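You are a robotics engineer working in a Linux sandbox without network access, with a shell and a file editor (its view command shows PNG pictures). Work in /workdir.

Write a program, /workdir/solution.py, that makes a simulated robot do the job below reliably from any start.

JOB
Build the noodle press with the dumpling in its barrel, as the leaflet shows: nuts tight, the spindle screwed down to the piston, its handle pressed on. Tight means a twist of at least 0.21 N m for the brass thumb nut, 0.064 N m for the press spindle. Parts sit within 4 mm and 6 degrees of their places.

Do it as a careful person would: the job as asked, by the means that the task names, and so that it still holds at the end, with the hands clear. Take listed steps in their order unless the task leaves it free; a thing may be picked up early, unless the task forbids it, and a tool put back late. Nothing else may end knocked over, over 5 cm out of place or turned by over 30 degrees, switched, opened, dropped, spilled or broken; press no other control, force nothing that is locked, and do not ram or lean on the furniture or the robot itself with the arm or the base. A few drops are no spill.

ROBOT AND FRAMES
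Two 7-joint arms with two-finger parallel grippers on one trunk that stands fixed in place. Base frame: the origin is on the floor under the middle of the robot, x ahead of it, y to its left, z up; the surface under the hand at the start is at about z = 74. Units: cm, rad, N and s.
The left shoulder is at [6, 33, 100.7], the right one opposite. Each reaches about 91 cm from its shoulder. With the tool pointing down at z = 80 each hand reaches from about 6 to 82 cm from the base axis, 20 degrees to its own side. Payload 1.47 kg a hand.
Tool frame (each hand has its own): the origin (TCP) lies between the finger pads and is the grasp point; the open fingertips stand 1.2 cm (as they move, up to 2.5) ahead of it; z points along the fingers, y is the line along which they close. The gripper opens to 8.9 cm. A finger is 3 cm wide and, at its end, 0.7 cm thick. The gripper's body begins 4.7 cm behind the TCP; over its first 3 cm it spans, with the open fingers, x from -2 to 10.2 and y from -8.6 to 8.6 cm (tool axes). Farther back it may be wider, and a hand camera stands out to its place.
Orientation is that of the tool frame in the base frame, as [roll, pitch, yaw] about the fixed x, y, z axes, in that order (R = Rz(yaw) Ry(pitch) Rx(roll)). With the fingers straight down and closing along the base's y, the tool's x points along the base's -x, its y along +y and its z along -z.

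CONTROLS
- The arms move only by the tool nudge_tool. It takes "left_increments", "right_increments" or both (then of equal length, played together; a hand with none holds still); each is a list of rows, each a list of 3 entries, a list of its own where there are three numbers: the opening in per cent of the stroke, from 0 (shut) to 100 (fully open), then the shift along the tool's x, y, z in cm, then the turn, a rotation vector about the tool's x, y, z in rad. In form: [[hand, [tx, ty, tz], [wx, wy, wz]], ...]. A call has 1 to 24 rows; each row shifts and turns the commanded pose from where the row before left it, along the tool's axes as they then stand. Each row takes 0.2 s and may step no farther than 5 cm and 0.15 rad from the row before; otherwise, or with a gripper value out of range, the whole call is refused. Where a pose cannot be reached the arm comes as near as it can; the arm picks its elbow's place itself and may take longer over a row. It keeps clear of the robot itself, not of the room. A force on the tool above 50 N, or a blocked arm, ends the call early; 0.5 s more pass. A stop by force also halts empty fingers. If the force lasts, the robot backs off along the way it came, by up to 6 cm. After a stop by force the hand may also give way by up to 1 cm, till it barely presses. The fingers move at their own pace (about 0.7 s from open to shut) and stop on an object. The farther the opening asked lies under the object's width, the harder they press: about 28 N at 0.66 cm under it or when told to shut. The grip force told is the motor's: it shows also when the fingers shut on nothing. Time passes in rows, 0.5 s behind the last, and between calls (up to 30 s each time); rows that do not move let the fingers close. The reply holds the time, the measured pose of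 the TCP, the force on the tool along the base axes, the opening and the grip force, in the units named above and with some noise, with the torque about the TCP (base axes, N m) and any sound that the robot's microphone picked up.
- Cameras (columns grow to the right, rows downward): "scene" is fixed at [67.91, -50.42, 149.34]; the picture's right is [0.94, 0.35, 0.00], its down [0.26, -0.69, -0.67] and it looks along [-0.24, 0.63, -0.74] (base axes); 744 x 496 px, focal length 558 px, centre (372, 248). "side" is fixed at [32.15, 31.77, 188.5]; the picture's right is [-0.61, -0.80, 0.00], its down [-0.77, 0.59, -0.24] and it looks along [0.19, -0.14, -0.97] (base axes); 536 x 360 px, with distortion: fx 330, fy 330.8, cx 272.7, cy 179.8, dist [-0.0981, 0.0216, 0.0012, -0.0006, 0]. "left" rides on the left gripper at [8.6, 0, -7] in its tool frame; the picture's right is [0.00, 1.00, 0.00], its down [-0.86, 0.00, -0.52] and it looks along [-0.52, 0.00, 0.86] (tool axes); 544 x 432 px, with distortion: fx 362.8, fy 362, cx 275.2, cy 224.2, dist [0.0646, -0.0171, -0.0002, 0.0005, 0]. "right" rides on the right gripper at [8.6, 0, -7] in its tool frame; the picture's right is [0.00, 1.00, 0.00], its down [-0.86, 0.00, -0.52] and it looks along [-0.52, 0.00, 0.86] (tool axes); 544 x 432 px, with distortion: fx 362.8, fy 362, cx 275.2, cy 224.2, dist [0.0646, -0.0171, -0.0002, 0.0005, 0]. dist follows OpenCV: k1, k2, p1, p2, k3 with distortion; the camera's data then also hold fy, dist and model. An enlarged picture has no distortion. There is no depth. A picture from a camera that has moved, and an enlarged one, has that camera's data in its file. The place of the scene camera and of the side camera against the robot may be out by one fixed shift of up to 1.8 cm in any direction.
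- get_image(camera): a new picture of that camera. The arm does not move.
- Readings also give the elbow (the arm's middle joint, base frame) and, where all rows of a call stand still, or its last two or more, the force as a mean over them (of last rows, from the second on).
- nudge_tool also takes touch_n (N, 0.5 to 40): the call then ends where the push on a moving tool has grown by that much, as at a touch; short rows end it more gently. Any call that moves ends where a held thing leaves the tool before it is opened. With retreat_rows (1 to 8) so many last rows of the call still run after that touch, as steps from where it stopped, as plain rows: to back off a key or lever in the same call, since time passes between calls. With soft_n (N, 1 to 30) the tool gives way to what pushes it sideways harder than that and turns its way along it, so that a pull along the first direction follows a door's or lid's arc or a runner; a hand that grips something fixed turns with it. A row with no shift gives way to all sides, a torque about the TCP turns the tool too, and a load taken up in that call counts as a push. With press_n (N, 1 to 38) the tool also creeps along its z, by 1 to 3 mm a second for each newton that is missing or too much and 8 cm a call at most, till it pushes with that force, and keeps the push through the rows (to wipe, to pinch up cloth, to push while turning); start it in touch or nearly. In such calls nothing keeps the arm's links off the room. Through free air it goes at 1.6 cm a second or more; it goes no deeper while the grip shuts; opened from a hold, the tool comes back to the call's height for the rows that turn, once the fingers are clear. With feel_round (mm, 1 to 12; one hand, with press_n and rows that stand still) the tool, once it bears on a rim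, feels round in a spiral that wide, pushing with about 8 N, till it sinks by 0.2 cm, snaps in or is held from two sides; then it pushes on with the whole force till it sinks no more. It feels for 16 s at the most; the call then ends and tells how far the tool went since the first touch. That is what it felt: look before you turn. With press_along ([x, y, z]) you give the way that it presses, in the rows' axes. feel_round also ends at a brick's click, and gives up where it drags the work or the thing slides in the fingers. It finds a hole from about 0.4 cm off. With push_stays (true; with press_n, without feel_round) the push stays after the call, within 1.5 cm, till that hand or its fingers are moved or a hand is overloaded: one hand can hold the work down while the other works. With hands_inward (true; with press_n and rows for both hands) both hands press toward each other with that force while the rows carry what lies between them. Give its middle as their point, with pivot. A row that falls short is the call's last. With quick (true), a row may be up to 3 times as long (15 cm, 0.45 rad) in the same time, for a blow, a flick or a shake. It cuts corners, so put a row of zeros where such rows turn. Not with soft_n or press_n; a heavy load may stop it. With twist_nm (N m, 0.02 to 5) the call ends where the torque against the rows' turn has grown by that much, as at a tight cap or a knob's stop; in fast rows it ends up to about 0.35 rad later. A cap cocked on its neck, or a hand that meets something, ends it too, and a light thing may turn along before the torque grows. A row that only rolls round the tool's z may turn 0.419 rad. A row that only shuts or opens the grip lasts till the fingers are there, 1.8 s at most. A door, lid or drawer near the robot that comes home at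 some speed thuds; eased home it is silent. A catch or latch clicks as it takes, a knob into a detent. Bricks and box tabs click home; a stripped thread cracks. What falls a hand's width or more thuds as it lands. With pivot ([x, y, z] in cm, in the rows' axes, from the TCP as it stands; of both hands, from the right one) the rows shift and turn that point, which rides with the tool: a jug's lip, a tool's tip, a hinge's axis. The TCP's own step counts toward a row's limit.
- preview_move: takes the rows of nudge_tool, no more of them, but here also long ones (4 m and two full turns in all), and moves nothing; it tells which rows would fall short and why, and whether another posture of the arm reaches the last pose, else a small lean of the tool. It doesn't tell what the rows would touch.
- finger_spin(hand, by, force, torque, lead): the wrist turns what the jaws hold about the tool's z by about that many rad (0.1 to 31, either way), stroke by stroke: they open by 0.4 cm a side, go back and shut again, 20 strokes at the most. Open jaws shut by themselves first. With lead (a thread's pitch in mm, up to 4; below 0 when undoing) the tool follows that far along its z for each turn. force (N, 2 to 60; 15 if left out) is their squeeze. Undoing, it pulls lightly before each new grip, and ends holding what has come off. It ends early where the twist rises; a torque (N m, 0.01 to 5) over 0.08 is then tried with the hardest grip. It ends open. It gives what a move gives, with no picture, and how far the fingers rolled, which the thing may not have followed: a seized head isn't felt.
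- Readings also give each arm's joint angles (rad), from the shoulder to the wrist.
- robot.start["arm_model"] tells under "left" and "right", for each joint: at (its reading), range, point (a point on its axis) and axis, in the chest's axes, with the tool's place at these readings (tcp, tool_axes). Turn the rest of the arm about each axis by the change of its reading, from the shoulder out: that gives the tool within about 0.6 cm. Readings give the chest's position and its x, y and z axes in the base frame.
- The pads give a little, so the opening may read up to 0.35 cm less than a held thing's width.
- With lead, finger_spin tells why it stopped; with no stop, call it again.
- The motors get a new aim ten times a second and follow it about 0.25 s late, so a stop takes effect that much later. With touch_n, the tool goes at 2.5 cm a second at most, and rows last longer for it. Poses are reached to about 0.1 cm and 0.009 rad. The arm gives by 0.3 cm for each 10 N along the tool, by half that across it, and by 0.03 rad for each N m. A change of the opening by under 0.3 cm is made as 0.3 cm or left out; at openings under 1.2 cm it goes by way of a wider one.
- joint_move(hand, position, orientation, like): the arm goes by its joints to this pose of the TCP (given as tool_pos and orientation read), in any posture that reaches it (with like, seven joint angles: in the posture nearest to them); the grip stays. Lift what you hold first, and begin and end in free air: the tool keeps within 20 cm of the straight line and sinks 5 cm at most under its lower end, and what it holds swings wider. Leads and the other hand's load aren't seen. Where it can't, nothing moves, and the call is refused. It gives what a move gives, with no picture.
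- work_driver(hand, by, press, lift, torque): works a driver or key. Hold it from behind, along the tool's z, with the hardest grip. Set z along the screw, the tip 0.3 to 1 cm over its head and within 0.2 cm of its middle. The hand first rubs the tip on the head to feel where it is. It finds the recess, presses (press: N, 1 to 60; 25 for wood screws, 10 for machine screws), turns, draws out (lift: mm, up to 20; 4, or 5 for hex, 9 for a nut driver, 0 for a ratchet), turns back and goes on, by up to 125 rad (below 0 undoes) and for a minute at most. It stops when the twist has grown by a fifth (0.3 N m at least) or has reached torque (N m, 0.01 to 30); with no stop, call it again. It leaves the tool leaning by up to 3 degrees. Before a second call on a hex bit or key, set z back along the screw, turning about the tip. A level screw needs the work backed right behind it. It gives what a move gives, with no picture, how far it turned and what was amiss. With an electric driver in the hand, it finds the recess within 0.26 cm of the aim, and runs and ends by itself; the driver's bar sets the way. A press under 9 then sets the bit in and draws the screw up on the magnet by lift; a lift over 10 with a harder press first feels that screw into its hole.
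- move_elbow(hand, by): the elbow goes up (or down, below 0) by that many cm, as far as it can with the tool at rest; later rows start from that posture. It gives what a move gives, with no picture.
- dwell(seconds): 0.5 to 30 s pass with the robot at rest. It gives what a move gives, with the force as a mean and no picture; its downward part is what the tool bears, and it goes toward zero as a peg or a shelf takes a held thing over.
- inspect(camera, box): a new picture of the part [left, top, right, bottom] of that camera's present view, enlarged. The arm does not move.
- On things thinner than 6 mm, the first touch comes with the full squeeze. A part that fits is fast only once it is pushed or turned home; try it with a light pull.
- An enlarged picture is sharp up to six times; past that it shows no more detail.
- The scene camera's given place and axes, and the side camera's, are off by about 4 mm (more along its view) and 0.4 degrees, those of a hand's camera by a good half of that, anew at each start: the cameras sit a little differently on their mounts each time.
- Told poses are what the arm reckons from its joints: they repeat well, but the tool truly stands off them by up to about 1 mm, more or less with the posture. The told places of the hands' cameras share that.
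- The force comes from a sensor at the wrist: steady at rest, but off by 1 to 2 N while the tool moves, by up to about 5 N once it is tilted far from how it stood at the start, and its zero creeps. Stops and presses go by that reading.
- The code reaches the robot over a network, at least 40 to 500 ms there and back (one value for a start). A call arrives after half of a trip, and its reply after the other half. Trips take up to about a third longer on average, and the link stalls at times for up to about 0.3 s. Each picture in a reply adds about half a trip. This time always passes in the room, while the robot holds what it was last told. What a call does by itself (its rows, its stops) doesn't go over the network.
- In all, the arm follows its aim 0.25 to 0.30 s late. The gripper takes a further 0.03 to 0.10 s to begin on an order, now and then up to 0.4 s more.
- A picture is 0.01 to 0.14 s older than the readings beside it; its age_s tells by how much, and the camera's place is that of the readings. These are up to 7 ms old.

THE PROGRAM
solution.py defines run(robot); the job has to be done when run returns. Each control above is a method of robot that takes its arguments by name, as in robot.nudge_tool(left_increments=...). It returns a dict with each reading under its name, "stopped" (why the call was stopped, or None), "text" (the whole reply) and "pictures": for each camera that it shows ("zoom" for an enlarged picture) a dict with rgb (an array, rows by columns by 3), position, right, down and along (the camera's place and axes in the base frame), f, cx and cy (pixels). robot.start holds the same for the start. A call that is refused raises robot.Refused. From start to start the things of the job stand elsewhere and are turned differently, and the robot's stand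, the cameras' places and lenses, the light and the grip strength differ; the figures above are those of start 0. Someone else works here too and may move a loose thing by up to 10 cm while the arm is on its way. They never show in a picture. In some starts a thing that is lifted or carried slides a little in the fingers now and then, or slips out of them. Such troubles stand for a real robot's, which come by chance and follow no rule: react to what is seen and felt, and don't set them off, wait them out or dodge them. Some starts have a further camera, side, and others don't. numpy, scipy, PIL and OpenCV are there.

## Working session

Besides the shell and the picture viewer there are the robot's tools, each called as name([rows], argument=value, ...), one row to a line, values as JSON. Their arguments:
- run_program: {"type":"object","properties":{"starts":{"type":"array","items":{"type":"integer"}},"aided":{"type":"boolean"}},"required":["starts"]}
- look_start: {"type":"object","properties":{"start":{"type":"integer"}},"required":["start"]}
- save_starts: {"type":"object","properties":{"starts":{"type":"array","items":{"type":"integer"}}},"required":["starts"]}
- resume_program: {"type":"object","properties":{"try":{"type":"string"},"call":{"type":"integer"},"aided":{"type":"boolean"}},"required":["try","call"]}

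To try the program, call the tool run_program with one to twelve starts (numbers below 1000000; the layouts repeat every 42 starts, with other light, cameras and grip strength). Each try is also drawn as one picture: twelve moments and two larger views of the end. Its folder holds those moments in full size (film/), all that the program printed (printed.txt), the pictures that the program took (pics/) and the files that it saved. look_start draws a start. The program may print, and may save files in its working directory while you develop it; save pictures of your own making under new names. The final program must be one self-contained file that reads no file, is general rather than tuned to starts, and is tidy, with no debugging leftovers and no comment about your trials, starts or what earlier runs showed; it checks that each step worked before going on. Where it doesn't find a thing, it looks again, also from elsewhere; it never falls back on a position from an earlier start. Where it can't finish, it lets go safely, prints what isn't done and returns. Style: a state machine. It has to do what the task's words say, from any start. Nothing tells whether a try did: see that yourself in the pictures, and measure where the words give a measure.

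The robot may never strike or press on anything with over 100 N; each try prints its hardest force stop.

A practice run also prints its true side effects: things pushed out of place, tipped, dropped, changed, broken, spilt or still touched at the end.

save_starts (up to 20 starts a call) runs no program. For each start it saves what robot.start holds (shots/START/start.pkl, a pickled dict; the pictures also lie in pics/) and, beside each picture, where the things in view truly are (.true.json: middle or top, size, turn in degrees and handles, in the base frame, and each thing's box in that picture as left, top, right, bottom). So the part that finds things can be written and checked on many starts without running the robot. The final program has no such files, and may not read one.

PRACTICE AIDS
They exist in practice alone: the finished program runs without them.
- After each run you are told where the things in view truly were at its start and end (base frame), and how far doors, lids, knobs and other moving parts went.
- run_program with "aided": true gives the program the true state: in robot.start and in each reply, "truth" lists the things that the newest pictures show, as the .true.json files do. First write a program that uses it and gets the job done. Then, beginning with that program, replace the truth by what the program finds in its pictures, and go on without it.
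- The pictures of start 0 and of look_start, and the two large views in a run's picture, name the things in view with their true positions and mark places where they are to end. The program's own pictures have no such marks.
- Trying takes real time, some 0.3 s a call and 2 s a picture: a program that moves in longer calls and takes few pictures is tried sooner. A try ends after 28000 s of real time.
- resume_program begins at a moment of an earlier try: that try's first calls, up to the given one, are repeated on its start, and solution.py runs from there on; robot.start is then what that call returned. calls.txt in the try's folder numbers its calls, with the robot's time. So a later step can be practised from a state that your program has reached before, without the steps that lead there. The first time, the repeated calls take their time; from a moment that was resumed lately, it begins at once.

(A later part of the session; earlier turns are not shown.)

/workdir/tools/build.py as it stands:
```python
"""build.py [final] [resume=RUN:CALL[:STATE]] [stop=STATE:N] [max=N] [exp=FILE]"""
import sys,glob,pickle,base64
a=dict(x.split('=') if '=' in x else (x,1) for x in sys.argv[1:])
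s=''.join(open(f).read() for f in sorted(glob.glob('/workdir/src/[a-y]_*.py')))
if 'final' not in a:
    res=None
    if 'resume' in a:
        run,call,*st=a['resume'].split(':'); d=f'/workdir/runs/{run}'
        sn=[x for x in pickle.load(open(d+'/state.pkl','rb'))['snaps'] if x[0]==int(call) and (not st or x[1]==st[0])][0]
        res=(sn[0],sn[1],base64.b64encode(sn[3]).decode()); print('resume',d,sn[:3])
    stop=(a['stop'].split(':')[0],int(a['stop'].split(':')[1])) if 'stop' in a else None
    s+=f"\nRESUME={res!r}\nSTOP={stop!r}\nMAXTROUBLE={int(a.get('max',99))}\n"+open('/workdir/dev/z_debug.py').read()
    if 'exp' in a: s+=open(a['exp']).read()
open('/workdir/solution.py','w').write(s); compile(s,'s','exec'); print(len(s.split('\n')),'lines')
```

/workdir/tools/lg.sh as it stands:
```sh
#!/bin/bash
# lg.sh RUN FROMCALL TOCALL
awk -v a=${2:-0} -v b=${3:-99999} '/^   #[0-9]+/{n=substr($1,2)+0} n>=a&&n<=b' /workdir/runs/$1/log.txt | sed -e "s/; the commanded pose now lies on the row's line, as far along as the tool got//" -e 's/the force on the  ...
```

```bash
cd /workdir && bash tools/lg.sh 054_start117 81 114 | cut -c1-150
```

```text
 #82 [175.9] R nudge 3 {touch_n: 7} p[42.53 16.29 94.06] f[0. 0.3 -1.7] t[-0.05 0. 0.] w0.81 g28.2 q[0.52 1.42 -0.48] 
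 #83 [178.9] R nudge 16 {touch_n: 5} p[42.53 16.25 93.32] f[0.4 0.5 0.3] t[0. 0.05 0.] w0.81 g27.6 q[0.52 1.44 -0.48] stopped in row 12 : TOUCH
 #84 [180.6] R nudge 3 {touch_n: 7} p[42.42 16.38 94.05] f[0.3 0.3 -1.5] t[-0.05 0.03 -0.02] w0.81 g27.7 q[0.52 1.42 -0.48] 
 #85 [183.6] R nudge 16 {touch_n: 5} p[42.45 16.39 93.31] f[0.4 0.5 0.] t[0. -0.01 0.01] w0.81 g27.9 q[0.52 1.43 -0.48] stopped in row 12 : TOUCH
 #86 [185.2] R nudge 3 {touch_n: 7} p[42.53 16.13 93.95] f[-0.3 0.1 -1.7] t[-0.03 -0.05 -0.01] w0.81 g28.1 q[0.52 1.43 -0.48] 
 #87 [187.7] R nudge 15 {touch_n: 5} p[42.55 16.17 93.54] f[0.2 0.8 0.1] t[-0.04 -0.01 0.] w0.81 g27.2 q[0.52 1.44 -0.48] stopped in row 10 : TOUCH
 #88 [189.2] R nudge 3 {touch_n: 7} p[42.29 16.12 94.02] f[0.1 0.5 -1.9] t[-0.07 0.02 0.] w0.81 g28.1 q[0.52 1.44 -0.48] 
 #89 [191.7] R nudge 16 {touch_n: 5} p[42.33 16.19 93.55] f[0.2 0.7 0.2] t[-0.06 0.02 -0.01] w0.81 g28.4 q[0.52 1.44 -0.48] stopped in row 10 : TOUCH
 #90 [193.2] R nudge 3 {touch_n: 7} p[42.66 16.21 93.96] f[0. 0.7 -1.8] t[-0.11 0.01 -0.01] w0.81 g27.9 q[0.51 1.42 -0.48] 
 #91 [195.7] R nudge 15 {touch_n: 5} p[42.67 16.28 93.55] f[0.1 0.4 0.3] t[0.02 -0.03 -0.02] w0.81 g27.7 q[0.51 1.43 -0.48] stopped in row 9 : TOUCH
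 #92 [197.2] R nudge 3 {touch_n: 7} p[42.4 16.1 93.99] f[-0.2 0. -2.1] t[-0.02 -0.02 -0.01] w0.81 g28.6 q[0.52 1.43 -0.48] 
 #93 [199.6] R nudge 15 {touch_n: 5} p[42.41 16.13 93.57] f[-0.1 0.5 0.1] t[-0.05 -0.03 -0.01] w0.81 g27.7 q[0.51 1.44 -0.48] stopped in row 9 : TOUCH
 #94 [201.1] R nudge 3 {touch_n: 7} p[42.55 16.24 93.92] f[-0.1 0.3 -1.4] t[-0.05 0.01 0.] w0.81 g27.9 q[0.51 1.43 -0.48] 
 #95 [204.3] R nudge 15 {touch_n: 5} p[42.57 16.36 93.32] f[-0.2 0.6 0.1] t[-0.07 -0.03 -0.01] w0.81 g27.8 q[0.51 1.44 -0.48] stopped in row 13 : TOUC
 #96 [205.9] R nudge 3 {touch_n: 7} p[42.47 16.2 93.97] f[-0.1 0.2 -1.4] t[-0.04 -0.01 -0.01] w0.75 g27.7 q[0.5 1.43 -0.42] 
 #97 [208.8] R nudge 15 {touch_n: 5} p[42.5 16.23 93.35] f[0. 0.4 0.4] t[0.01 0. -0.01] w0.75 g28.0 q[0.5 1.44 -0.42] stopped in row 11 : TOUCH
 #98 [210.3] R nudge 3 {touch_n: 7} p[42.43 16.23 94.03] f[-0.1 0.2 -1.3] t[-0.02 -0.01 -0.01] w0.75 g27.7 q[0.52 1.43 -0.55] 
 #99 [213.4] R nudge 16 {touch_n: 5} p[42.47 16.24 93.29] f[-0.1 0.3 0.2] t[-0.02 -0.05 0.] w0.75 g28.0 q[0.52 1.44 -0.55] stopped in row 12 : TOUCH
 #100 [215.2] R nudge 4 {touch_n: 7} p[42.51 16.18 93.98] f[-0.1 0.3 -1.5] t[-0.06 0. 0.] w0.75 g27.6 q[0.48 1.42 -0.36] 
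 #101 [218.1] R nudge 15 {touch_n: 5} p[42.61 16.25 93.35] f[-0.4 0. 0.] t[-0.02 -0.06 -0.01] w0.75 g28.2 q[0.48 1.43 -0.36] stopped in row 11 : TOUCH
 #102 [220.0] R nudge 5 {touch_n: 7} p[42.4 16.19 93.99] f[0. 0.2 -1.4] t[-0.02 0. -0.01] w0.75 g27.9 q[0.53 1.43 -0.62] 
 #103 [223.2] R nudge 15 {touch_n: 5} p[42.43 16.25 93.26] f[0.5 0.5 -0.1] t[-0.01 0. 0.01] w0.75 g28.2 q[0.53 1.44 -0.61] stopped in row 13 : TOUCH
 #104 [225.2] R nudge 5 {touch_n: 7} p[42.5 16.19 93.99] f[-0.1 0.2 -1.6] t[-0.04 -0.02 -0.01] w0.75 g28.2 q[0.47 1.43 -0.28] 
 #105 [227.7] R nudge 15 {touch_n: 5} p[42.54 16.26 93.51] f[0.3 0.4 -0.1] t[-0.03 0.01 -0.01] w0.75 g28.2 q[0.47 1.44 -0.28] stopped in row 10 : TOUC
 #106 [229.8] R nudge 6 {touch_n: 7} p[42.41 16.15 93.98] f[0. 0.2 -1.3] t[-0.03 0.02 0.] w0.75 g27.9 q[0.54 1.42 -0.69] 
 #107 [233.4] R nudge 15 {touch_n: 5} p[42.43 16.23 92.48] f[0.4 0.2 -1.9] t[0.03 -0.06 -0.01] w0.75 g28.1 q[0.53 1.45 -0.68] 
 #108 [236.6] R nudge 15 {touch_n: 4} p[42.47 16.23 91.84] f[0.2 0.5 0.2] t[-0.01 -0.06 -0.01] w0.75 g28.1 q[0.53 1.46 -0.68] stopped in row 12 : TOUC
 #109 [238.4] R nudge 6 p[42.44 16.22 91.84] f[0.8 0.5 3.1] t[-0.02 -0.01 0.01] w0.75 g27.9 q[0.54 1.47 -0.72] 
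 gap 0.04
RELEASE leg call 109 t 238 
 #110 [241.5] R nudge 6 p[42.47 16.12 100.29] f[0.2 0.1 -0.7] t[-0.01 0.02 0.] w5.51 g0.0 q[0.55 1.27 -0.75] 
CHECK leg call 110 t 242 
 TRUE press leg [42.6, 16.2, 85.4] -61.0 0 [75.5, 95.4]
 #112 [243.6] R nudge 6 p[42.74 17.44 109.6] f[0.3 0.1 0.3] t[-0.02 0.04 0.] w5.51 g0.1 q[0.58 0.68 -1.2] 
 TRUE press leg [42.6, 16.2, 85.4] -61.0 0 [75.5, 95.4]
 track foot+ d[-0.03 0. 0.] r[0. 0. -0.17] -> [46.14 9.9 74.] yaw 0.1 like 0.75
 track leg d[-0.02 -0.05 -0.05] r[-0.25 0.08 -0.] -> [42.51 16.07 75.45] yaw 120.1 like 0.63
 track leg d[0.01 0.01 -0.03] r[0.28 0.16 0.] -> [53.35 9.91 75.47] yaw 0.1 like 0.55
CHOOSE leg call 113 t 244 
REACH leg call 113 t 244 right lean 0 facing 0->180 
 #114 [246.4] R nudge 1 p[42.75 17.44 109.57] f[0. 0.3 0.] t[-0.04 0. -0.01] w5.51 g0.0 q[0.57 0.67 -1.2] 
```

```bash
cd /workdir && python3 tools/build.py
```

```text
1953 lines
```

run_program(starts=[120,121,122,123,124,125,126,127,128,129,130,131])

```text
start 120: the program ran to its end; ended at 1296 s after 626 calls; force stops 0; side effects: none; picture: runs/055_start120/film.png
truly, at the start (base frame, cm): cast iron press foot middle [49.6, 15.2, 75.6], turned -90.0 degrees; catch dish middle [40.9, 36.2, 75.2], turned -87.0 degrees; three-cornered plate middle [41.2, 56.7, 74.8], turned -87.0 degrees; three-armed yoke middle [56.7, 57.5, 75.4], turned -87.0 degrees; press leg middle [62.2, -3.5, 84.4], turned -90.0 degrees; brass sleeve middle [52.7, -3.5, 79.1], turned -90.0 degrees; press leg middle [62.2, -11.0, 84.4], turned -90.0 degrees; brass sleeve middle [52.7, -11.0, 79.1], turned -90.0 degrees; press leg middle [62.2, -18.5, 84.4], turned -90.0 degrees; brass sleeve middle [52.7, -18.5, 79.1], turned -90.0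 degrees; holed die cup middle [52.0, 35.7, 75.6], turned -87.0 degrees; press barrel middle [52.7, -28.0, 77.5], turned -90.0 degrees; rice dumpling middle [38.7, -28.0, 76.1], turned -90.0 degrees; press piston middle [44.2, -18.5, 77.0], turned -90.0 degrees; brass thumb nut middle [37.2, -3.5, 75.1], turned -90.0 degrees; brass thumb nut middle [37.2, -11.0, 75.1], turned -90.0 degrees
truly, at the end (base frame, cm): cast iron press foot middle [49.6, 15.2, 75.6], turned -90.0 degrees; catch dish middle [49.6, 15.2, 76.2], turned -87.0 degrees; three-cornered plate middle [51.4, 15.2, 83.6], turned -90.0 degrees; three-armed yoke middle [51.4, 15.2, 94.5], turned -90.0 degrees; press leg middle [56.8, 15.2, 85.4], turned -91.0 degrees; brass sleeve middle [56.9, 15.2, 88.7], turned -58.0 degrees; press leg middle [46.0, 21.4, 85.4], turned -152.0 degrees; brass sleeve middle [46.0, 21.4, 88.7], turned -59.0 degrees; press leg middle [46.1, 8.9, 85.4], turned -32.0 degrees; brass sleeve middle [46.1, 9.0, 88.7], turned -61.0 degrees; holed die cup middle [49.7, 15.1, 84.4], turned 153.0 degrees; press barrel middle [49.8, 15.1, 86.7], turned -60.0 degrees; rice dumpling middle [49.6, 15.1, 85.3], turned -80.0 degrees; press piston middle [49.8, 15.1, 89.6], turned -45.0 degrees; brass thumb nut middle [56.8, 15.2, 95.0], turned -110.0 degrees; brass thumb nut middle [46.0, 21.4, 95.0], turned -170.0 degrees
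The noodle press is built.
clock 1296.4 calls 626 left to do 0

start 121: the program ran to its end; ended at 1287 s after 601 calls; force stops 0; side effects: none; picture: runs/055_start121/film.png
truly, at the start (base frame, cm): cast iron press foot middle [56.2, 30.0, 75.6], turned -90.0 degrees; catch dish middle [45.7, 50.0, 75.2], turned -90.0 degrees; three-cornered plate middle [47.0, 70.5, 74.8], turned -90.0 degrees; three-armed yoke middle [62.5, 70.5, 75.4], turned -90.0 degrees; press leg middle [66.8, 11.9, 84.4], turned -90.0 degrees; brass sleeve middle [57.3, 11.8, 79.1], turned -90.0 degrees; press leg middle [66.9, 4.4, 84.4], turned -90.0 degrees; brass sleeve middle [57.4, 4.3, 79.1], turned -90.0 degrees; press leg middle [66.9, -3.1, 84.4], turned -90.0 degrees; brass sleeve middle [57.4, -3.2, 79.1], turned -90.0 degrees; holed die cup middle [56.7, 49.0, 75.6], turned -90.0 degrees; press barrel middle [57.5, -12.7, 77.5], turned -90.0 degrees; rice dumpling middle [43.5, -12.8, 76.1], turned -90.0 degrees; press piston middle [48.9, -3.2, 77.0], turned -90.0 degrees; brass thumb nut middle [41.8, 11.7, 75.1], turned -90.0 degrees; brass thumb nut middle [41.9, 4.2, 75.1], turned -90.0 degrees
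truly, at the end (base frame, cm): cast iron press foot middle [56.2, 30.0, 75.6], turned -90.0 degrees; catch dish middle [56.3, 30.0, 76.2], turned -74.0 degrees; three-cornered plate middle [58.0, 30.0, 83.6], turned -90.0 degrees; three-armed yoke middle [58.0, 30.0, 94.5], turned -90.0 degrees; press leg middle [63.4, 30.0, 85.4], turned -2.0 degrees; brass sleeve middle [63.4, 30.0, 88.7], turned -44.0 degrees; press leg middle [52.6, 36.2, 85.4], turned -62.0 degrees; brass sleeve middle [52.7, 36.2, 88.7], turned -39.0 degrees; press leg middle [52.6, 23.8, 85.4], turned -32.0 degrees; brass sleeve middle [52.6, 23.8, 88.7], turned -81.0 degrees; holed die cup middle [56.3, 30.0, 84.4], turned 151.0 degrees; press barrel middle [56.3, 30.0, 86.7], turned -105.0 degrees; rice dumpling middle [56.2, 29.9, 85.3], turned -81.0 degrees; press piston middle [56.3, 29.9, 89.6], turned -59.0 degrees; brass thumb nut middle [63.4, 30.0, 95.0], turned -114.0 degrees; brass thumb nut middle [52.6, 36.2, 95.0], turned -109.0 degrees
  long seat cup (call 148)
  long seat piston (call 212)
The noodle press is built.
clock 1287.2 calls 601 left to do 0

start 122: the program ran to its end; ended at 1326 s after 611 calls; force stops 0; side effects: none; picture: runs/055_start122/film.png
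truly, at the start (base frame, cm): cast iron press foot middle [61.2, 25.0, 75.6], turned -90.0 degrees; catch dish middle [49.2, 46.6, 75.2], turned -90.0 degrees; three-cornered plate middle [50.5, 67.1, 74.8], turned -90.0 degrees; three-armed yoke middle [66.0, 67.2, 75.4], turned -90.0 degrees; press leg middle [71.3, 6.5, 84.4], turned -88.0 degrees; brass sleeve middle [61.8, 6.2, 79.1], turned -88.0 degrees; press leg middle [71.5, -1.0, 84.4], turned -88.0 degrees; brass sleeve middle [62.0, -1.3, 79.1], turned -88.0 degrees; press leg middle [71.7, -8.5, 84.4], turned -88.0 degrees; brass sleeve middle [62.2, -8.8, 79.1], turned -88.0 degrees; holed die cup middle [60.2, 45.7, 75.6], turned -90.0 degrees; press barrel middle [62.5, -18.3, 77.5], turned -88.0 degrees; rice dumpling middle [48.5, -18.7, 76.1], turned -88.0 degrees; press piston middle [53.8, -9.0, 77.0], turned -88.0 degrees; brass thumb nut middle [46.3, 5.8, 75.1], turned -88.0 degrees; brass thumb nut middle [46.5, -1.7, 75.1], turned -88.0 degrees
truly, at the end (base frame, cm): cast iron press foot middle [61.2, 25.0, 75.6], turned -90.0 degrees; catch dish middle [61.2, 25.0, 76.2], turned -72.0 degrees; three-cornered plate middle [63.0, 25.0, 83.6], turned -90.0 degrees; three-armed yoke middle [63.0, 25.1, 94.5], turned -90.0 degrees; press leg middle [68.4, 25.0, 85.4], turned -92.0 degrees; brass sleeve middle [68.4, 25.1, 88.7], turned -13.0 degrees; press leg middle [57.6, 31.3, 85.4], turned -152.0 degrees; brass sleeve middle [57.7, 31.3, 88.7], turned -41.0 degrees; press leg middle [57.6, 18.8, 85.4], turned -32.0 degrees; brass sleeve middle [57.6, 18.8, 88.7], turned -58.0 degrees; holed die cup middle [61.2, 25.0, 84.4], turned 150.0 degrees; press barrel middle [61.3,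 25.1, 86.7], turned -118.0 degrees; rice dumpling middle [61.0, 25.1, 85.3], turned -67.0 degrees; press piston middle [61.3, 25.1, 89.6], turned -58.0 degrees; brass thumb nut middle [68.4, 25.0, 95.0], turned -109.0 degrees; brass thumb nut middle [57.6, 31.3, 95.0], turned -112.0 degrees
  long seat cup (call 157)
  (call 191, GRASP)
dumpling: the left hand fell short: stopped in row 1 (left hand): the held thing left the tool; the commanded pose is now the measured one
The noodle press is built.
clock 1326.3 calls 611 left to do 0

start 123: the program ran to its end; ended at 1322 s after 628 calls; force stops 0; side effects: none; picture: runs/055_start123/film.png
truly, at the start (base frame, cm): cast iron press foot middle [61.2, 15.0, 75.6], turned -90.0 degrees; catch dish middle [49.4, 35.9, 75.2], turned -93.0 degrees; three-cornered plate middle [51.8, 56.3, 74.8], turned -93.0 degrees; three-armed yoke middle [67.3, 55.4, 75.4], turned -93.0 degrees; press leg middle [72.2, -3.5, 84.4], turned -90.0 degrees; brass sleeve middle [62.7, -3.5, 79.1], turned -90.0 degrees; press leg middle [72.2, -11.0, 84.4], turned -90.0 degrees; brass sleeve middle [62.7, -11.0, 79.1], turned -90.0 degrees; press leg middle [72.2, -18.5, 84.4], turned -90.0 degrees; brass sleeve middle [62.7, -18.5, 79.1], turned -90.0 degrees; holed die cup middle [60.3, 34.3, 75.6], turned -93.0 degrees; press barrel middle [62.7, -28.0, 77.5], turned -90.0 degrees; rice dumpling middle [48.7, -28.0, 76.1], turned -90.0 degrees; press piston middle [54.2, -18.5, 77.0], turned -90.0 degrees; brass thumb nut middle [47.2, -3.5, 75.1], turned -90.0 degrees; brass thumb nut middle [47.2, -11.0, 75.1], turned -90.0 degrees
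truly, at the end (base frame, cm): cast iron press foot middle [61.2, 15.0, 75.6], turned -90.0 degrees; catch dish middle [61.3, 15.0, 76.2], turned -76.0 degrees; three-cornered plate middle [63.0, 15.0, 83.6], turned -90.0 degrees; three-armed yoke middle [63.0, 15.0, 94.5], turned -90.0 degrees; press leg middle [68.4, 15.0, 85.4], turned -92.0 degrees; brass sleeve middle [68.4, 15.0, 88.7], turned -29.0 degrees; press leg middle [57.6, 21.2, 85.4], turned 29.0 degrees; brass sleeve middle [57.7, 21.3, 88.7], turned -89.0 degrees; press leg middle [57.6, 8.8, 85.4], turned -32.0 degrees; brass sleeve middle [57.7, 8.8, 88.7], turned 1.0 degrees; holed die cup middle [61.2, 15.0, 84.4], turned 147.0 degrees; press barrel middle [61.2, 15.0, 86.7], turned 15.0 degrees; rice dumpling middle [61.3, 15.0, 85.3], turned -105.0 degrees; press piston middle [61.2, 15.0, 89.6], turned -135.0 degrees; brass thumb nut middle [68.4, 15.0, 95.0], turned -114.0 degrees; brass thumb nut middle [57.7, 21.2, 95.0], turned -167.0 degrees
  long seat cup (call 153)
The noodle press is built.
clock 1322.0 calls 628 left to do 0

start 124: the program ran to its end; ended at 1344 s after 677 calls; force stops 0; side effects: none; picture: runs/055_start124/film.png
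truly, at the start (base frame, cm): cast iron press foot middle [46.2, 15.0, 75.6], turned -90.0 degrees; catch dish middle [35.7, 35.0, 75.2], turned -90.0 degrees; three-cornered plate middle [37.0, 55.5, 74.8], turned -90.0 degrees; three-armed yoke middle [52.5, 55.5, 75.4], turned -90.0 degrees; press leg middle [57.2, -3.5, 84.4], turned -90.0 degrees; brass sleeve middle [47.7, -3.5, 79.1], turned -90.0 degrees; press leg middle [57.2, -11.0, 84.4], turned -90.0 degrees; brass sleeve middle [47.7, -11.0, 79.1], turned -90.0 degrees; press leg middle [57.2, -18.5, 84.4], turned -90.0 degrees; brass sleeve middle [47.7, -18.5, 79.1], turned -90.0 degrees; holed die cup middle [46.7, 34.0, 75.6], turned -90.0 degrees; press barrel middle [47.7, -28.0, 77.5], turned -90.0 degrees; rice dumpling middle [33.7, -28.0, 76.1], turned -90.0 degrees; press piston middle [39.2, -18.5, 77.0], turned -90.0 degrees; brass thumb nut middle [32.2, -3.5, 75.1], turned -90.0 degrees; brass thumb nut middle [32.2, -11.0, 75.1], turned -90.0 degrees
truly, at the end (base frame, cm): cast iron press foot middle [46.3, 14.8, 75.6], turned -89.0 degrees; catch dish middle [46.2, 14.6, 76.2], turned -92.0 degrees; three-cornered plate middle [45.4, 13.2, 83.6], turned 150.0 degrees; three-armed yoke middle [48.1, 14.9, 94.5], turned -90.0 degrees; press leg middle [53.5, 14.9, 85.4], turned -91.0 degrees; brass sleeve middle [42.7, 21.1, 88.7], turned -58.0 degrees; press leg middle [42.6, 21.0, 85.4], turned -61.0 degrees; brass sleeve middle [53.5, 15.0, 88.7], turned -59.0 degrees; press leg middle [42.7, 8.6, 85.4], turned -31.0 degrees; brass sleeve middle [42.8, 8.6, 88.7], turned -61.0 degrees; holed die cup middle [46.2, 14.8, 84.4], turned 151.0 degrees; press barrel middle [46.3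, 14.8, 86.7], turned -61.0 degrees; rice dumpling middle [46.4, 15.2, 85.3], turned -81.0 degrees; press piston middle [46.3, 14.8, 89.6], turned -45.0 degrees; brass thumb nut middle [42.6, 21.0, 95.0], turned -169.0 degrees; brass thumb nut middle [53.4, 14.9, 95.0], turned -111.0 degrees
  (call 89, CHECK)
leg: it is not in its place
  long seat leg (call 144)
  long seat cup (call 189)
  (call 225, GRASP)
dumpling: the left hand fell short: stopped in row 2 (left hand): the held thing left the tool; the commanded pose is now the measured one
  long seat piston (call 256)
  long seat spindle (call 610)
The noodle press is built.
clock 1343.9 calls 677 left to do 0

start 125: the program ran to its end; ended at 1453 s after 608 calls; force stops 0; side effects: none; picture: runs/055_start125/film.png
truly, at the start (base frame, cm): cast iron press foot middle [56.2, 25.0, 75.6], turned -90.0 degrees; catch dish middle [44.8, 47.1, 75.2], turned -90.0 degrees; three-cornered plate middle [46.1, 67.6, 74.8], turned -90.0 degrees; three-armed yoke middle [61.6, 67.7, 75.4], turned -90.0 degrees; press leg middle [67.2, 6.5, 84.4], turned -90.0 degrees; brass sleeve middle [57.7, 6.5, 79.1], turned -90.0 degrees; press leg middle [67.2, -1.0, 84.4], turned -90.0 degrees; brass sleeve middle [57.7, -1.0, 79.1], turned -90.0 degrees; press leg middle [67.2, -8.5, 84.4], turned -90.0 degrees; brass sleeve middle [57.7, -8.5, 79.1], turned -90.0 degrees; holed die cup middle [55.8, 46.1, 75.6], turned -90.0 degrees; press barrel middle [57.7, -18.0, 77.5], turned -90.0 degrees; rice dumpling middle [43.7, -18.0, 76.1], turned -90.0 degrees; press piston middle [49.2, -8.5, 77.0], turned -90.0 degrees; brass thumb nut middle [42.2, 6.5, 75.1], turned -90.0 degrees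; brass thumb nut middle [42.2, -1.0, 75.1], turned -90.0 degrees
truly, at the end (base frame, cm): cast iron press foot middle [56.2, 25.0, 75.6], turned -90.0 degrees; catch dish middle [56.1, 25.0, 76.2], turned -77.0 degrees; three-cornered plate middle [58.0, 25.1, 83.6], turned -90.0 degrees; three-armed yoke middle [58.0, 25.0, 94.5], turned -90.0 degrees; press leg middle [63.4, 25.0, 85.4], turned -92.0 degrees; brass sleeve middle [63.4, 25.0, 88.7], turned -60.0 degrees; press leg middle [52.6, 31.2, 85.4], turned 28.0 degrees; brass sleeve middle [52.6, 31.2, 88.7], turned -45.0 degrees; press leg middle [52.6, 18.8, 85.4], turned -32.0 degrees; brass sleeve middle [52.6, 18.8, 88.7], turned -59.0 degrees; holed die cup middle [56.2, 25.0, 84.4], turned 150.0 degrees; press barrel middle [56.3, 25.0, 86.7], turned 77.0 degrees; rice dumpling middle [56.3, 25.0, 85.3], turned -80.0 degrees; press piston middle [56.4, 25.0, 89.6], turned -44.0 degrees; brass thumb nut middle [63.4, 25.0, 95.0], turned -111.0 degrees; brass thumb nut middle [52.6, 31.2, 95.0], turned -113.0 degrees
  long seat cup (call 150)
The noodle press is built.
clock 1453.1 calls 608 left to do 0

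start 126: the program ran to its end; ended at 1348 s after 677 calls; force stops 0; side effects: none; picture: runs/055_start126/film.png
truly, at the start (base frame, cm): cast iron press foot middle [61.2, 25.0, 75.6], turned -90.0 degrees; catch dish middle [49.5, 48.2, 75.2], turned -94.0 degrees; three-cornered plate middle [52.4, 68.5, 74.8], turned -94.0 degrees; three-armed yoke middle [67.8, 67.3, 75.4], turned -94.0 degrees; press leg middle [72.2, 6.5, 84.4], turned -90.0 degrees; brass sleeve middle [62.7, 6.5, 79.1], turned -90.0 degrees; press leg middle [72.2, -1.0, 84.4], turned -90.0 degrees; brass sleeve middle [62.7, -1.0, 79.1], turned -90.0 degrees; press leg middle [72.2, -8.5, 84.4], turned -90.0 degrees; brass sleeve middle [62.7, -8.5, 79.1], turned -90.0 degrees; holed die cup middle [60.4, 46.3, 75.6], turned -94.0 degrees; press barrel middle [62.7, -18.0, 77.5], turned -90.0 degrees; rice dumpling middle [48.7, -18.0, 76.1], turned -90.0 degrees; press piston middle [54.2, -8.5, 77.0], turned -90.0 degrees; brass thumb nut middle [47.2, 6.5, 75.1], turned -90.0 degrees; brass thumb nut middle [47.2, -1.0, 75.1], turned -90.0 degrees
truly, at the end (base frame, cm): cast iron press foot middle [61.2, 25.0, 75.6], turned -90.0 degrees; catch dish middle [61.2, 25.2, 76.2], turned -79.0 degrees; three-cornered plate middle [63.0, 25.1, 83.6], turned -90.0 degrees; three-armed yoke middle [63.0, 25.0, 94.5], turned -90.0 degrees; press leg middle [68.4, 25.0, 85.4], turned -92.0 degrees; brass sleeve middle [68.4, 25.0, 88.7], turned -15.0 degrees; press leg middle [57.6, 31.3, 85.4], turned 28.0 degrees; brass sleeve middle [57.7, 31.3, 88.7], turned -45.0 degrees; press leg middle [57.6, 18.8, 85.4], turned -32.0 degrees; brass sleeve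 middle [57.5, 18.8, 88.7], turned -57.0 degrees; holed die cup middle [61.3, 25.1, 84.4], turned 146.0 degrees; press barrel middle [61.4, 25.1, 86.7], turned -117.0 degrees; rice dumpling middle [61.6, 25.2, 85.3], turned -158.0 degrees; press piston middle [61.4, 25.1, 89.6], turned -60.0 degrees; brass thumb nut middle [68.4, 25.0, 95.0], turned -113.0 degrees; brass thumb nut middle [57.6, 31.3, 95.0], turned -113.0 degrees
  (call 58, ALIGN)
leg: the left hand fell short: stopped in row 22 (left hand): the force on the tool changed by as much as was asked; the commanded pose now lies on the row's line, as far along as the tool got
  long seat leg (call 126)
  (call 201, GRASP)
dumpling: the left hand fell short: stopped in row 2 (left hand): the held thing left the tool; the commanded pose is now the measured one
  (call 202, ALIGN)
dumpling: the left hand fell short: stopped in row 3 (left hand): the held thing left the tool; the commanded pose is now the measured one
  (call 205, PUT_DOWN)
dumpling: it is not in the fingers
  (call 208, PUT_DOWN)
dumpling: it is not in the fingers
  (call 597, SEAT)
spindle: it does not come to rest in its place
The noodle press is built.
clock 1347.7 calls 677 left to do 0

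start 127: the program ran to its end; ended at 1276 s after 626 calls; force stops 0; side effects: none; picture: runs/055_start127/film.png
truly, at the start (base frame, cm): cast iron press foot middle [56.2, 10.0, 75.6], turned -90.0 degrees; catch dish middle [45.7, 30.0, 75.2], turned -90.0 degrees; three-cornered plate middle [47.0, 50.5, 74.8], turned -90.0 degrees; three-armed yoke middle [62.5, 50.5, 75.4], turned -90.0 degrees; press leg middle [67.2, -8.5, 84.4], turned -90.0 degrees; brass sleeve middle [57.7, -8.5, 79.1], turned -90.0 degrees; press leg middle [67.2, -16.0, 84.4], turned -90.0 degrees; brass sleeve middle [57.7, -16.0, 79.1], turned -90.0 degrees; press leg middle [67.2, -23.5, 84.4], turned -90.0 degrees; brass sleeve middle [57.7, -23.5, 79.1], turned -90.0 degrees; holed die cup middle [56.7, 29.0, 75.6], turned -90.0 degrees; press barrel middle [57.7, -33.0, 77.5], turned -90.0 degrees; rice dumpling middle [43.7, -33.0, 76.1], turned -90.0 degrees; press piston middle [49.2, -23.5, 77.0], turned -90.0 degrees; brass thumb nut middle [42.2, -8.5, 75.1], turned -90.0 degrees; brass thumb nut middle [42.2, -16.0, 75.1], turned -90.0 degrees
truly, at the end (base frame, cm): cast iron press foot middle [56.2, 10.0, 75.6], turned -90.0 degrees; catch dish middle [56.2, 10.0, 76.2], turned -90.0 degrees; three-cornered plate middle [58.0, 10.0, 83.6], turned -90.0 degrees; three-armed yoke middle [58.0, 10.0, 94.5], turned -90.0 degrees; press leg middle [63.4, 10.0, 85.4], turned -2.0 degrees; brass sleeve middle [63.4, 10.0, 88.7], turned -58.0 degrees; press leg middle [52.6, 16.3, 85.4], turned 28.0 degrees; brass sleeve middle [52.6, 16.3, 88.7], turned -30.0 degrees; press leg middle [52.6, 3.8, 85.4], turned -32.0 degrees; brass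 sleeve middle [52.6, 3.8, 88.7], turned -62.0 degrees; holed die cup middle [56.2, 9.9, 84.4], turned -90.0 degrees; press barrel middle [56.2, 9.9, 86.7], turned -165.0 degrees; rice dumpling middle [56.4, 9.8, 85.3], turned -130.0 degrees; press piston middle [56.2, 9.9, 89.6], turned -120.0 degrees; brass thumb nut middle [63.4, 10.0, 95.0], turned -112.0 degrees; brass thumb nut middle [52.6, 16.3, 95.0], turned -171.0 degrees
  long seat handle (call 621)
The noodle press is built.
clock 1276.2 calls 626 left to do 0

start 128: the program ran to its end; ended at 1595 s after 677 calls; force stops 0; side effects: none; picture: runs/055_start128/film.png
truly, at the start (base frame, cm): cast iron press foot middle [61.2, 15.0, 75.6], turned -90.0 degrees; catch dish middle [51.1, 36.1, 75.2], turned -88.0 degrees; three-cornered plate middle [51.7, 56.6, 74.8], turned -88.0 degrees; three-armed yoke middle [67.2, 57.2, 75.4], turned -88.0 degrees; press leg middle [72.2, -3.5, 84.4], turned -90.0 degrees; brass sleeve middle [62.7, -3.5, 79.1], turned -90.0 degrees; press leg middle [72.2, -11.0, 84.4], turned -90.0 degrees; brass sleeve middle [62.7, -11.0, 79.1], turned -90.0 degrees; press leg middle [72.2, -18.5, 84.4], turned -90.0 degrees; brass sleeve middle [62.7, -18.5, 79.1], turned -90.0 degrees; holed die cup middle [62.1, 35.5, 75.6], turned -88.0 degrees; press barrel middle [62.7, -28.0, 77.5], turned -90.0 degrees; rice dumpling middle [48.7, -28.0, 76.1], turned -90.0 degrees; press piston middle [54.2, -18.5, 77.0], turned -90.0 degrees; brass thumb nut middle [47.2, -3.5, 75.1], turned -90.0 degrees; brass thumb nut middle [47.2, -11.0, 75.1], turned -90.0 degrees
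truly, at the end (base frame, cm): cast iron press foot middle [61.2, 15.0, 75.6], turned -90.0 degrees; catch dish middle [61.2, 15.1, 76.2], turned -71.0 degrees; three-cornered plate middle [63.0, 15.0, 83.6], turned -90.0 degrees; three-armed yoke middle [63.0, 15.1, 94.5], turned -90.0 degrees; press leg middle [68.4, 15.0, 85.4], turned -92.0 degrees; brass sleeve middle [68.4, 15.1, 88.7], turned -30.0 degrees; press leg middle [57.6, 21.3, 85.4], turned 28.0 degrees; brass sleeve middle [57.6, 21.3, 88.7], turned -89.0 degrees; press leg middle [57.6, 8.8, 85.4], turned -32.0 degrees; brass sleeve middle [57.6, 8.8, 88.7], turned 1.0 degrees; holed die cup middle [61.3, 15.0, 84.4], turned 152.0 degrees; press barrel middle [61.4, 15.1, 86.7], turned 11.0 degrees; rice dumpling middle [61.3, 15.1, 85.3], turned -105.0 degrees; press piston middle [61.4, 15.1, 89.6], turned -136.0 degrees; brass thumb nut middle [68.4, 15.0, 95.0], turned -115.0 degrees; brass thumb nut middle [57.6, 21.3, 95.0], turned -177.0 degrees
  (call 185, GRASP)
dumpling: the left hand fell short: stopped in row 3 (left hand): the held thing left the tool; the commanded pose is now the measured one
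  (call 188, ALIGN)
dumpling: it is not in the fingers
  long seat handle (call 672)
The noodle press is built.
clock 1595.2 calls 677 left to do 0

start 129: the program ran to its end; ended at 1227 s after 621 calls; force stops 0; side effects: none; picture: runs/055_start129/film.png
truly, at the start (base frame, cm): cast iron press foot middle [61.2, 25.0, 75.6], turned -90.0 degrees; catch dish middle [49.8, 46.4, 75.2], turned -92.0 degrees; three-cornered plate middle [51.7, 66.8, 74.8], turned -92.0 degrees; three-armed yoke middle [67.2, 66.4, 75.4], turned -92.0 degrees; press leg middle [72.3, 6.3, 84.4], turned -91.0 degrees; brass sleeve middle [62.8, 6.4, 79.1], turned -91.0 degrees; press leg middle [72.2, -1.2, 84.4], turned -91.0 degrees; brass sleeve middle [62.7, -1.1, 79.1], turned -91.0 degrees; press leg middle [72.1, -8.7, 84.4], turned -91.0 degrees; brass sleeve middle [62.6, -8.6, 79.1], turned -91.0 degrees; holed die cup middle [60.8, 45.0, 75.6], turned -92.0 degrees; press barrel middle [62.5, -18.1, 77.5], turned -91.0 degrees; rice dumpling middle [48.5, -18.0, 76.1], turned -91.0 degrees; press piston middle [54.1, -8.5, 77.0], turned -91.0 degrees; brass thumb nut middle [47.3, 6.5, 75.1], turned -91.0 degrees; brass thumb nut middle [47.2, -1.0, 75.1], turned -91.0 degrees
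truly, at the end (base frame, cm): cast iron press foot middle [61.2, 25.0, 75.6], turned -90.0 degrees; catch dish middle [61.2, 25.1, 76.2], turned -76.0 degrees; three-cornered plate middle [63.0, 25.0, 83.6], turned -90.0 degrees; three-armed yoke middle [63.0, 25.0, 94.5], turned -90.0 degrees; press leg middle [68.4, 25.0, 85.4], turned -92.0 degrees; brass sleeve middle [68.4, 25.0, 88.7], turned -15.0 degrees; press leg middle [57.6, 31.3, 85.4], turned 28.0 degrees; brass sleeve middle [57.6, 31.3, 88.7], turned -45.0 degrees; press leg middle [57.6, 18.8, 85.4], turned -32.0 degrees; brass sleeve middle [57.6, 18.8, 88.7], turned -60.0 degrees; holed die cup middle [61.3, 25.0, 84.4], turned 148.0 degrees; press barrel middle [61.4, 25.0, 86.7], turned -91.0 degrees; rice dumpling middle [61.5, 25.0, 85.3], turned -81.0 degrees; press piston middle [61.5, 25.0, 89.6], turned -61.0 degrees; brass thumb nut middle [68.4, 25.0, 95.0], turned -114.0 degrees; brass thumb nut middle [57.6, 31.3, 95.0], turned -115.0 degrees
  long seat cup (call 151)
  (call 184, GRASP)
dumpling: the left hand fell short: stopped in row 2 (left hand): the held thing left the tool; the commanded pose is now the measured one
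  long seat nut (call 476)
The noodle press is built.
clock 1227.2 calls 621 left to do 0

start 130: the program ran to its end; ended at 1532 s after 658 calls; force stops 0; side effects: none; picture: runs/055_start130/film.png
truly, at the start (base frame, cm): cast iron press foot middle [51.2, 25.0, 75.6], turned -90.0 degrees; catch dish middle [41.4, 46.1, 75.2], turned -89.0 degrees; three-cornered plate middle [42.2, 66.6, 74.8], turned -89.0 degrees; three-armed yoke middle [57.7, 67.0, 75.4], turned -89.0 degrees; press leg middle [62.2, 6.5, 84.4], turned -90.0 degrees; brass sleeve middle [52.7, 6.5, 79.1], turned -90.0 degrees; press leg middle [62.2, -1.0, 84.4], turned -90.0 degrees; brass sleeve middle [52.7, -1.0, 79.1], turned -90.0 degrees; press leg middle [62.2, -8.5, 84.4], turned -90.0 degrees; brass sleeve middle [52.7, -8.5, 79.1], turned -90.0 degrees; holed die cup middle [52.4, 45.3, 75.6], turned -89.0 degrees; press barrel middle [52.7, -18.0, 77.5], turned -90.0 degrees; rice dumpling middle [38.7, -18.0, 76.1], turned -90.0 degrees; press piston middle [44.2, -8.5, 77.0], turned -90.0 degrees; brass thumb nut middle [37.2, 6.5, 75.1], turned -90.0 degrees; brass thumb nut middle [37.2, -1.0, 75.1], turned -90.0 degrees
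truly, at the end (base frame, cm): cast iron press foot middle [51.2, 25.0, 75.6], turned -90.0 degrees; catch dish middle [51.3, 25.1, 76.2], turned -74.0 degrees; three-cornered plate middle [53.0, 25.0, 83.6], turned -90.0 degrees; three-armed yoke middle [53.0, 25.0, 94.5], turned -90.0 degrees; press leg middle [58.4, 25.0, 85.4], turned -2.0 degrees; brass sleeve middle [58.4, 25.0, 88.7], turned -60.0 degrees; press leg middle [47.6, 31.3, 85.4], turned -62.0 degrees; brass sleeve middle [47.7, 31.3, 88.7], turned -45.0 degrees; press leg middle [47.6, 18.8, 85.4], turned -122.0 degrees; brass sleeve middle [47.6, 18.8, 88.7], turned -59.0 degrees; holed die cup middle [51.1, 25.0, 84.4], turned 151.0 degrees; press barrel middle [51.2, 25.0, 86.7], turned 16.0 degrees; rice dumpling middle [51.2, 25.1, 85.3], turned -81.0 degrees; press piston middle [51.3, 25.1, 89.6], turned -45.0 degrees; brass thumb nut middle [58.4, 25.0, 95.0], turned -111.0 degrees; brass thumb nut middle [47.6, 31.3, 95.0], turned -114.0 degrees
  long seat cup (call 149)
  (call 297, REACH)
nut: it is not where it was
  (call 553, GRASP)
spindle: it is not in the fingers
The noodle press is built.
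clock 1531.8 calls 658 left to do 0

start 131: the program ran to its end; ended at 1362 s after 656 calls; force stops 0; side effects: none; picture: runs/055_start131/film.png
truly, at the start (base frame, cm): cast iron press foot middle [57.5, 25.5, 75.6], turned -89.0 degrees; catch dish middle [45.6, 45.7, 75.2], turned -89.0 degrees; three-cornered plate middle [46.6, 66.2, 74.8], turned -89.0 degrees; three-armed yoke middle [62.1, 66.4, 75.4], turned -89.0 degrees; press leg middle [66.4, 7.3, 84.4], turned -88.0 degrees; brass sleeve middle [56.9, 6.9, 79.1], turned -88.0 degrees; press leg middle [66.7, -0.2, 84.4], turned -88.0 degrees; brass sleeve middle [57.2, -0.5, 79.1], turned -88.0 degrees; press leg middle [67.0, -7.7, 84.4], turned -88.0 degrees; brass sleeve middle [57.5, -8.0, 79.1], turned -88.0 degrees; holed die cup middle [56.7, 44.9, 75.6], turned -89.0 degrees; press barrel middle [57.8, -17.5, 77.5], turned -88.0 degrees; rice dumpling middle [43.9, -18.0, 76.1], turned -88.0 degrees; press piston middle [49.0, -8.4, 77.0], turned -88.0 degrees; brass thumb nut middle [41.5, 6.4, 75.1], turned -88.0 degrees; brass thumb nut middle [41.7, -1.1, 75.1], turned -88.0 degrees
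truly, at the end (base frame, cm): cast iron press foot middle [57.4, 25.5, 75.6], turned -89.0 degrees; catch dish middle [57.5, 25.6, 76.2], turned -71.0 degrees; three-cornered plate middle [59.3, 25.6, 83.6], turned -89.0 degrees; three-armed yoke middle [59.2, 25.6, 94.5], turned -89.0 degrees; press leg middle [64.6, 25.6, 85.4], turned -1.0 degrees; brass sleeve middle [64.6, 25.7, 88.7], turned -55.0 degrees; press leg middle [53.7, 31.7, 85.4], turned 29.0 degrees; brass sleeve middle [53.8, 31.7, 88.7], turned -26.0 degrees; press leg middle [54.0, 19.2, 85.4], turned -30.0 degrees; brass sleeve middle [54.0, 19.3, 88.7], turned -55.0 degrees; holed die cup middle [57.6, 25.5, 84.4], turned 151.0 degrees; press barrel middle [57.6, 25.5, 86.7], turned 79.0 degrees; rice dumpling middle [57.7, 25.6, 85.3], turned -78.0 degrees; press piston middle [57.6, 25.5, 89.6], turned -57.0 degrees; brass thumb nut middle [64.7, 25.6, 95.0], turned -109.0 degrees; brass thumb nut middle [53.7, 31.7, 95.0], turned -102.0 degrees
  (call 178, GRASP)
dumpling: it is not in the fingers
  long seat piston (call 237)
  long seat nut (call 502)
The noodle press is built.
clock 1361.8 calls 656 left to do 0
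```

```bash
cd /workdir && for a in "055_start126 198 232" "055_start128 183 212" "055_start131 176 200"; do echo "== $a"; bash tools/lg.sh $a | grep -v "track\|  fit \| fit " | cut -c1-150 | sed 's/ t\[[^]]*\]//; s/ q\[[^]]*\]//'; done
```

```text
== 055_start126 198 232
GRASP dumpling call 198 t 421 
 #199 [424.1] L nudge 10 {touch_n: 7} p[48.85 -18. 78.59] f[0. 0.1 0.] w5.82 g0.1 
 #200 [425.1] L nudge 1 p[48.84 -18. 78.63] f[-0.3 0.4 0.6] w3.58 g16.0 
 #201 [425.8] L nudge 5 p[48.81 -17.95 79.46] f[0. 0.1 -0.5] w3.81 g2.0 stopped in row 2 : the held thing left the
TROUBLE the left hand fell short: stopped in row 2 : the held thing left the tool
RECOVER dumpling call 201 t 426 
ALIGN dumpling call 201 t 426 
 #202 [427.4] L nudge 17 p[49.48 -15.08 84.07] f[-0.2 0.1 -0.1] w3.78 g0.1 stopped in row 3 : the held thing left 
TROUBLE the left hand fell short: stopped in row 3 : the held thing left the tool
RECOVER dumpling call 202 t 427 
PUT_DOWN dumpling call 203 t 427 
 #204 [428.8] L nudge 3 p[48.78 -18.04 83.12] f[-0.1 0.1 -0.2] w3.71 g0.0 
TROUBLE it is not in the fingers
RECOVER dumpling call 205 t 429 
PUT_DOWN dumpling call 206 t 429 
 #207 [430.4] L nudge 3 p[48.92 -17.99 83.15] f[0.1 0. -0.2] w3.78 g0.1 
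TROUBLE it is not in the fingers
RECOVER dumpling call 208 t 430 
SEARCH dumpling call 209 t 430 
 #210 [431.9] R nudge 1 p[44.05 -58.88 109.99] f[-0.9 -0.5 0.4] w8.9 g0.0 
 #211 [437.1] L nudge 23 p[43.94 58.92 110.39] f[0.3 0.1 -0.2] w3.78 g0.1 
 #212 [438.0] L nudge 1 p[43.91 58.96 109.98] f[0. 0. -0.1] w3.78 g0.0 
 #213 [442.4] R nudge 19 p[48.97 -10.04 105.23] f[-1.2 -0.7 0.2] w8.9 g0.0 
 #215 [447.2] R nudge 20 p[53.79 -24.14 105.18] f[-0.9 -0.2 0.4] w8.9 g0.0 
 #217 [450.8] R nudge 14 p[45.81 -19. 104.01] f[-0.9 -0.4 0.5] w8.9 g0.1 
 jump dumpling [0.04 -0.07 -0.5] in SEARCH (call 218)
 #219 [460.0] R nudge 1 p[45.83 -19. 104.01] f[-0.9 -0.4 0.2] w8.9 g0.1 
 #220 [463.3] R nudge 13 p[49.08 -16.81 85.3] f[-0.9 -0.5 0.2] w8.9 g0.0 
 #222 [467.2] R nudge 15 p[49.75 -18.65 85.37] f[-0.8 -0.6 0.4] w8.9 g0.1 
 jump dumpling [0.58 -0.11 0.14] in SEARCH (call 223)
 jump dumpling [0.31 0.48 0.07] in SEARCH (call 223)
 jump dumpling [-0.65 0.11 -0.35] in SEARCH (call 223)
 jump dumpling [-0.37 0.09 -0.37] in SEARCH (call 223)
CHOOSE dumpling call 223 t 467 
REACH dumpling call 223 t 467 left lean 15 facing 0->300 
 #224 [472.9] L nudge 1 p[43.92 58.96 110.01] f[0.2 0.3 -0.2] w5.82 g0.0 
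 #225 [476.3] R nudge 14 p[43.91 -58.98 109.96] f[-0.9 -0.9 0.2] w8.9 g0.0 
 #226 [477.2] L nudge 1 p[43.92 58.96 110.01] f[0.1 0.1 -0.1] w5.82 g0.2 
 #227 [479.4] L joint p[43.99 59.02 110.02] f[0.1 0.3 -0.1] w5.82 g0.1 
 #228 [484.8] L nudge 23 p[47.18 -18.06 86.05] f[0.2 0.4 0.1] w5.82 g0.0 
 #230 [486.3] L nudge 3 p[47.31 -17.88 82.81] f[0.2 0.4 -0.1] w5.82 g0.1 
GRASP dumpling call 231 t 486 
 #232 [489.1] L nudge 10 {touch_n: 7} p[48.36 -18.03 78.76] f[0.1 0.4 -0.1] w5.82 g0.1 
== 055_start128 183 212
 #183 [456.7] L nudge 10 {touch_n: 7} p[48.48 -27.69 78.87] f[-0.1 -0.2 0.] w5.82 g0.0 
 #184 [458.1] L nudge 1 p[48.48 -27.68 78.91] f[-0.3 -0.1 0.6] w3.84 g2.5 
 #185 [459.4] L nudge 5 p[48.55 -27.64 80.72] f[0. -0.2 -0.1] w3.68 g0.1 stopped in row 3 : the held thing left the t
TROUBLE the left hand fell short: stopped in row 3 : the held thing left the tool
RECOVER dumpling call 185 t 459 
ALIGN dumpling call 186 t 459 
 #187 [464.5] L nudge 16 p[59.6 17.79 100.82] f[-0.1 -0.4 -0.2] w3.68 g0.1 
TROUBLE it is not in the fingers
RECOVER dumpling call 188 t 464 
SEARCH dumpling call 189 t 464 
 #190 [467.2] L nudge 1 p[59.6 17.78 100.83] f[0. -0.2 -0.2] w8.9 g0.0 
 #191 [471.6] L nudge 17 p[64.44 23.85 105.19] f[-0.1 -0.2 -0.2] w8.9 g0.0 
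 #193 [477.2] L nudge 20 p[60.32 9.62 105.13] f[0. 0. -0.4] w8.9 g0.0 
 #195 [481.5] L nudge 14 p[56.67 18.35 103.96] f[-0.1 -0.1 -0.3] w8.9 g0.0 
 jump dumpling [-0.12 0.03 0.52] in SEARCH (call 196)
 #197 [492.3] L nudge 1 p[56.69 18.35 103.96] f[0. -0.2 -0.3] w8.9 g0.1 
 #198 [495.9] L nudge 13 p[43.84 59.03 110.22] f[0. -0.3 -0.5] w8.9 g0.0 
 #199 [497.0] L nudge 1 p[43.96 58.95 109.96] f[0.1 0. -0.4] w8.9 g0.0 
 #200 [498.1] L nudge 1 p[43.95 58.93 109.97] f[-0.1 -0.1 -0.4] w8.9 g0.0 
 #201 [501.4] L joint p[43.91 58.97 110.03] f[-0.2 0. -0.4] w8.9 g0.1 
 #202 [505.1] L nudge 14 p[65.84 24.76 86.23] f[-0.1 -0.1 -0.3] w8.9 g0.0 
 #204 [511.6] L nudge 24 p[63.89 25.92 98.94] f[-0.3 0.1 -0.2] w8.9 g0.1 
 #205 [514.0] L nudge 7 p[63.6 26.02 86.49] f[-0.1 0. -0.2] w8.9 g0.0 
 jump dumpling [0.31 -0.83 0.03] in SEARCH (call 206)
 #207 [519.4] R nudge 1 p[44.06 -58.98 109.9] f[-0.2 -0.4 -0.2] w8.83 g0.1 
 #208 [525.0] L nudge 23 p[44.03 59.12 109.9] f[0. -0.2 -0.3] w8.9 g0.0 
 #209 [526.1] R nudge 1 p[44.06 -58.97 110.] f[-0.1 -0.4 -0.2] w8.83 g0.1 
 #210 [529.4] R joint p[43.96 -58.97 109.98] f[-0.1 -0.6 -0.2] w8.83 g0.0 
 #211 [534.3] R nudge 19 p[60.41 -8.71 105.11] f[-0.2 -0.5 -0.1] w8.83 g0.0 
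 #212 [535.5] R nudge 1 p[60.18 -8.66 105.17] f[0.1 -0.4 -0.2] w8.83 g0.0 
== 055_start131 176 200
 #176 [389.4] L nudge 10 {touch_n: 7} p[43.89 -17.86 78.52] f[-0.1 0.4 0.1] w5.75 g0.1 
 #177 [391.2] L nudge 1 p[43.89 -17.84 78.44] f[-0.1 0.1 0.3] w3.95 g0.3 stopped in row 1 : the held thing left t
TROUBLE it is not in the fingers
RECOVER dumpling call 178 t 391 
 #179 [394.4] L nudge 6 p[43.86 -17.86 82.6] f[0. 0.1 -0.2] w5.85 g0.0 
SEARCH dumpling call 179 t 394 
 #180 [395.8] R nudge 1 p[44.02 -58.96 110.] f[0. 0. 0.2] w8.88 g0.2 
 #181 [401.1] L nudge 23 p[44.05 58.96 110.02] f[-0.1 0. 0.] w5.85 g0.1 
 #182 [405.6] R nudge 19 p[43.63 -9.94 105.23] f[0.8 0. -0.5] w8.88 g0.0 
 #184 [410.6] R nudge 20 p[49.16 -23.74 105.14] f[-0.2 0.3 0.6] w8.88 g0.0 
 #186 [414.4] R nudge 14 p[40.97 -19.02 104.01] f[1.2 -0.1 -2.2] w8.88 g0.1 
 #188 [424.8] R nudge 1 p[40.98 -19.02 104.02] f[1.3 0. -2.2] w8.88 g0.1 
 #189 [428.0] R nudge 12 p[44.28 -16.7 85.56] f[-0.2 0. 0.3] w8.88 g0.2 
 #191 [432.0] R nudge 15 p[45.1 -18.56 85.61] f[-0.1 0.3 0.2] w8.88 g0.1 
 jump dumpling [0.66 -0.18 0.15] in SEARCH (call 192)
 jump dumpling [0.22 0.63 0.15] in SEARCH (call 192)
CHOOSE dumpling call 192 t 432 
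REACH dumpling call 192 t 432 left lean 0 facing 345->0 
 #193 [437.6] L nudge 1 p[44.05 58.97 109.99] f[0. 0.3 -0.1] w5.85 g0.0 
 #194 [441.2] R nudge 14 p[43.77 -58.91 110.16] f[0.2 0.2 0.1] w8.88 g0.0 
 #195 [442.1] R nudge 1 p[44.02 -58.95 109.94] f[0.1 0.1 0.3] w8.88 g0.1 
 #196 [443.0] L nudge 1 p[44.05 58.97 109.98] f[0.1 0.3 -0.2] w5.85 g0.1 
 #197 [445.3] L joint p[43.94 58.97 109.96] f[0.3 0.5 -0.1] w5.85 g0.1 
 #198 [450.6] L nudge 23 p[43.98 -18.05 85.92] f[0.6 -0.1 0.3] w5.85 g0.0 
 #199 [451.6] L nudge 1 p[43.96 -17.87 85.67] f[0.1 0.1 -0.5] w5.85 g0.1 
```

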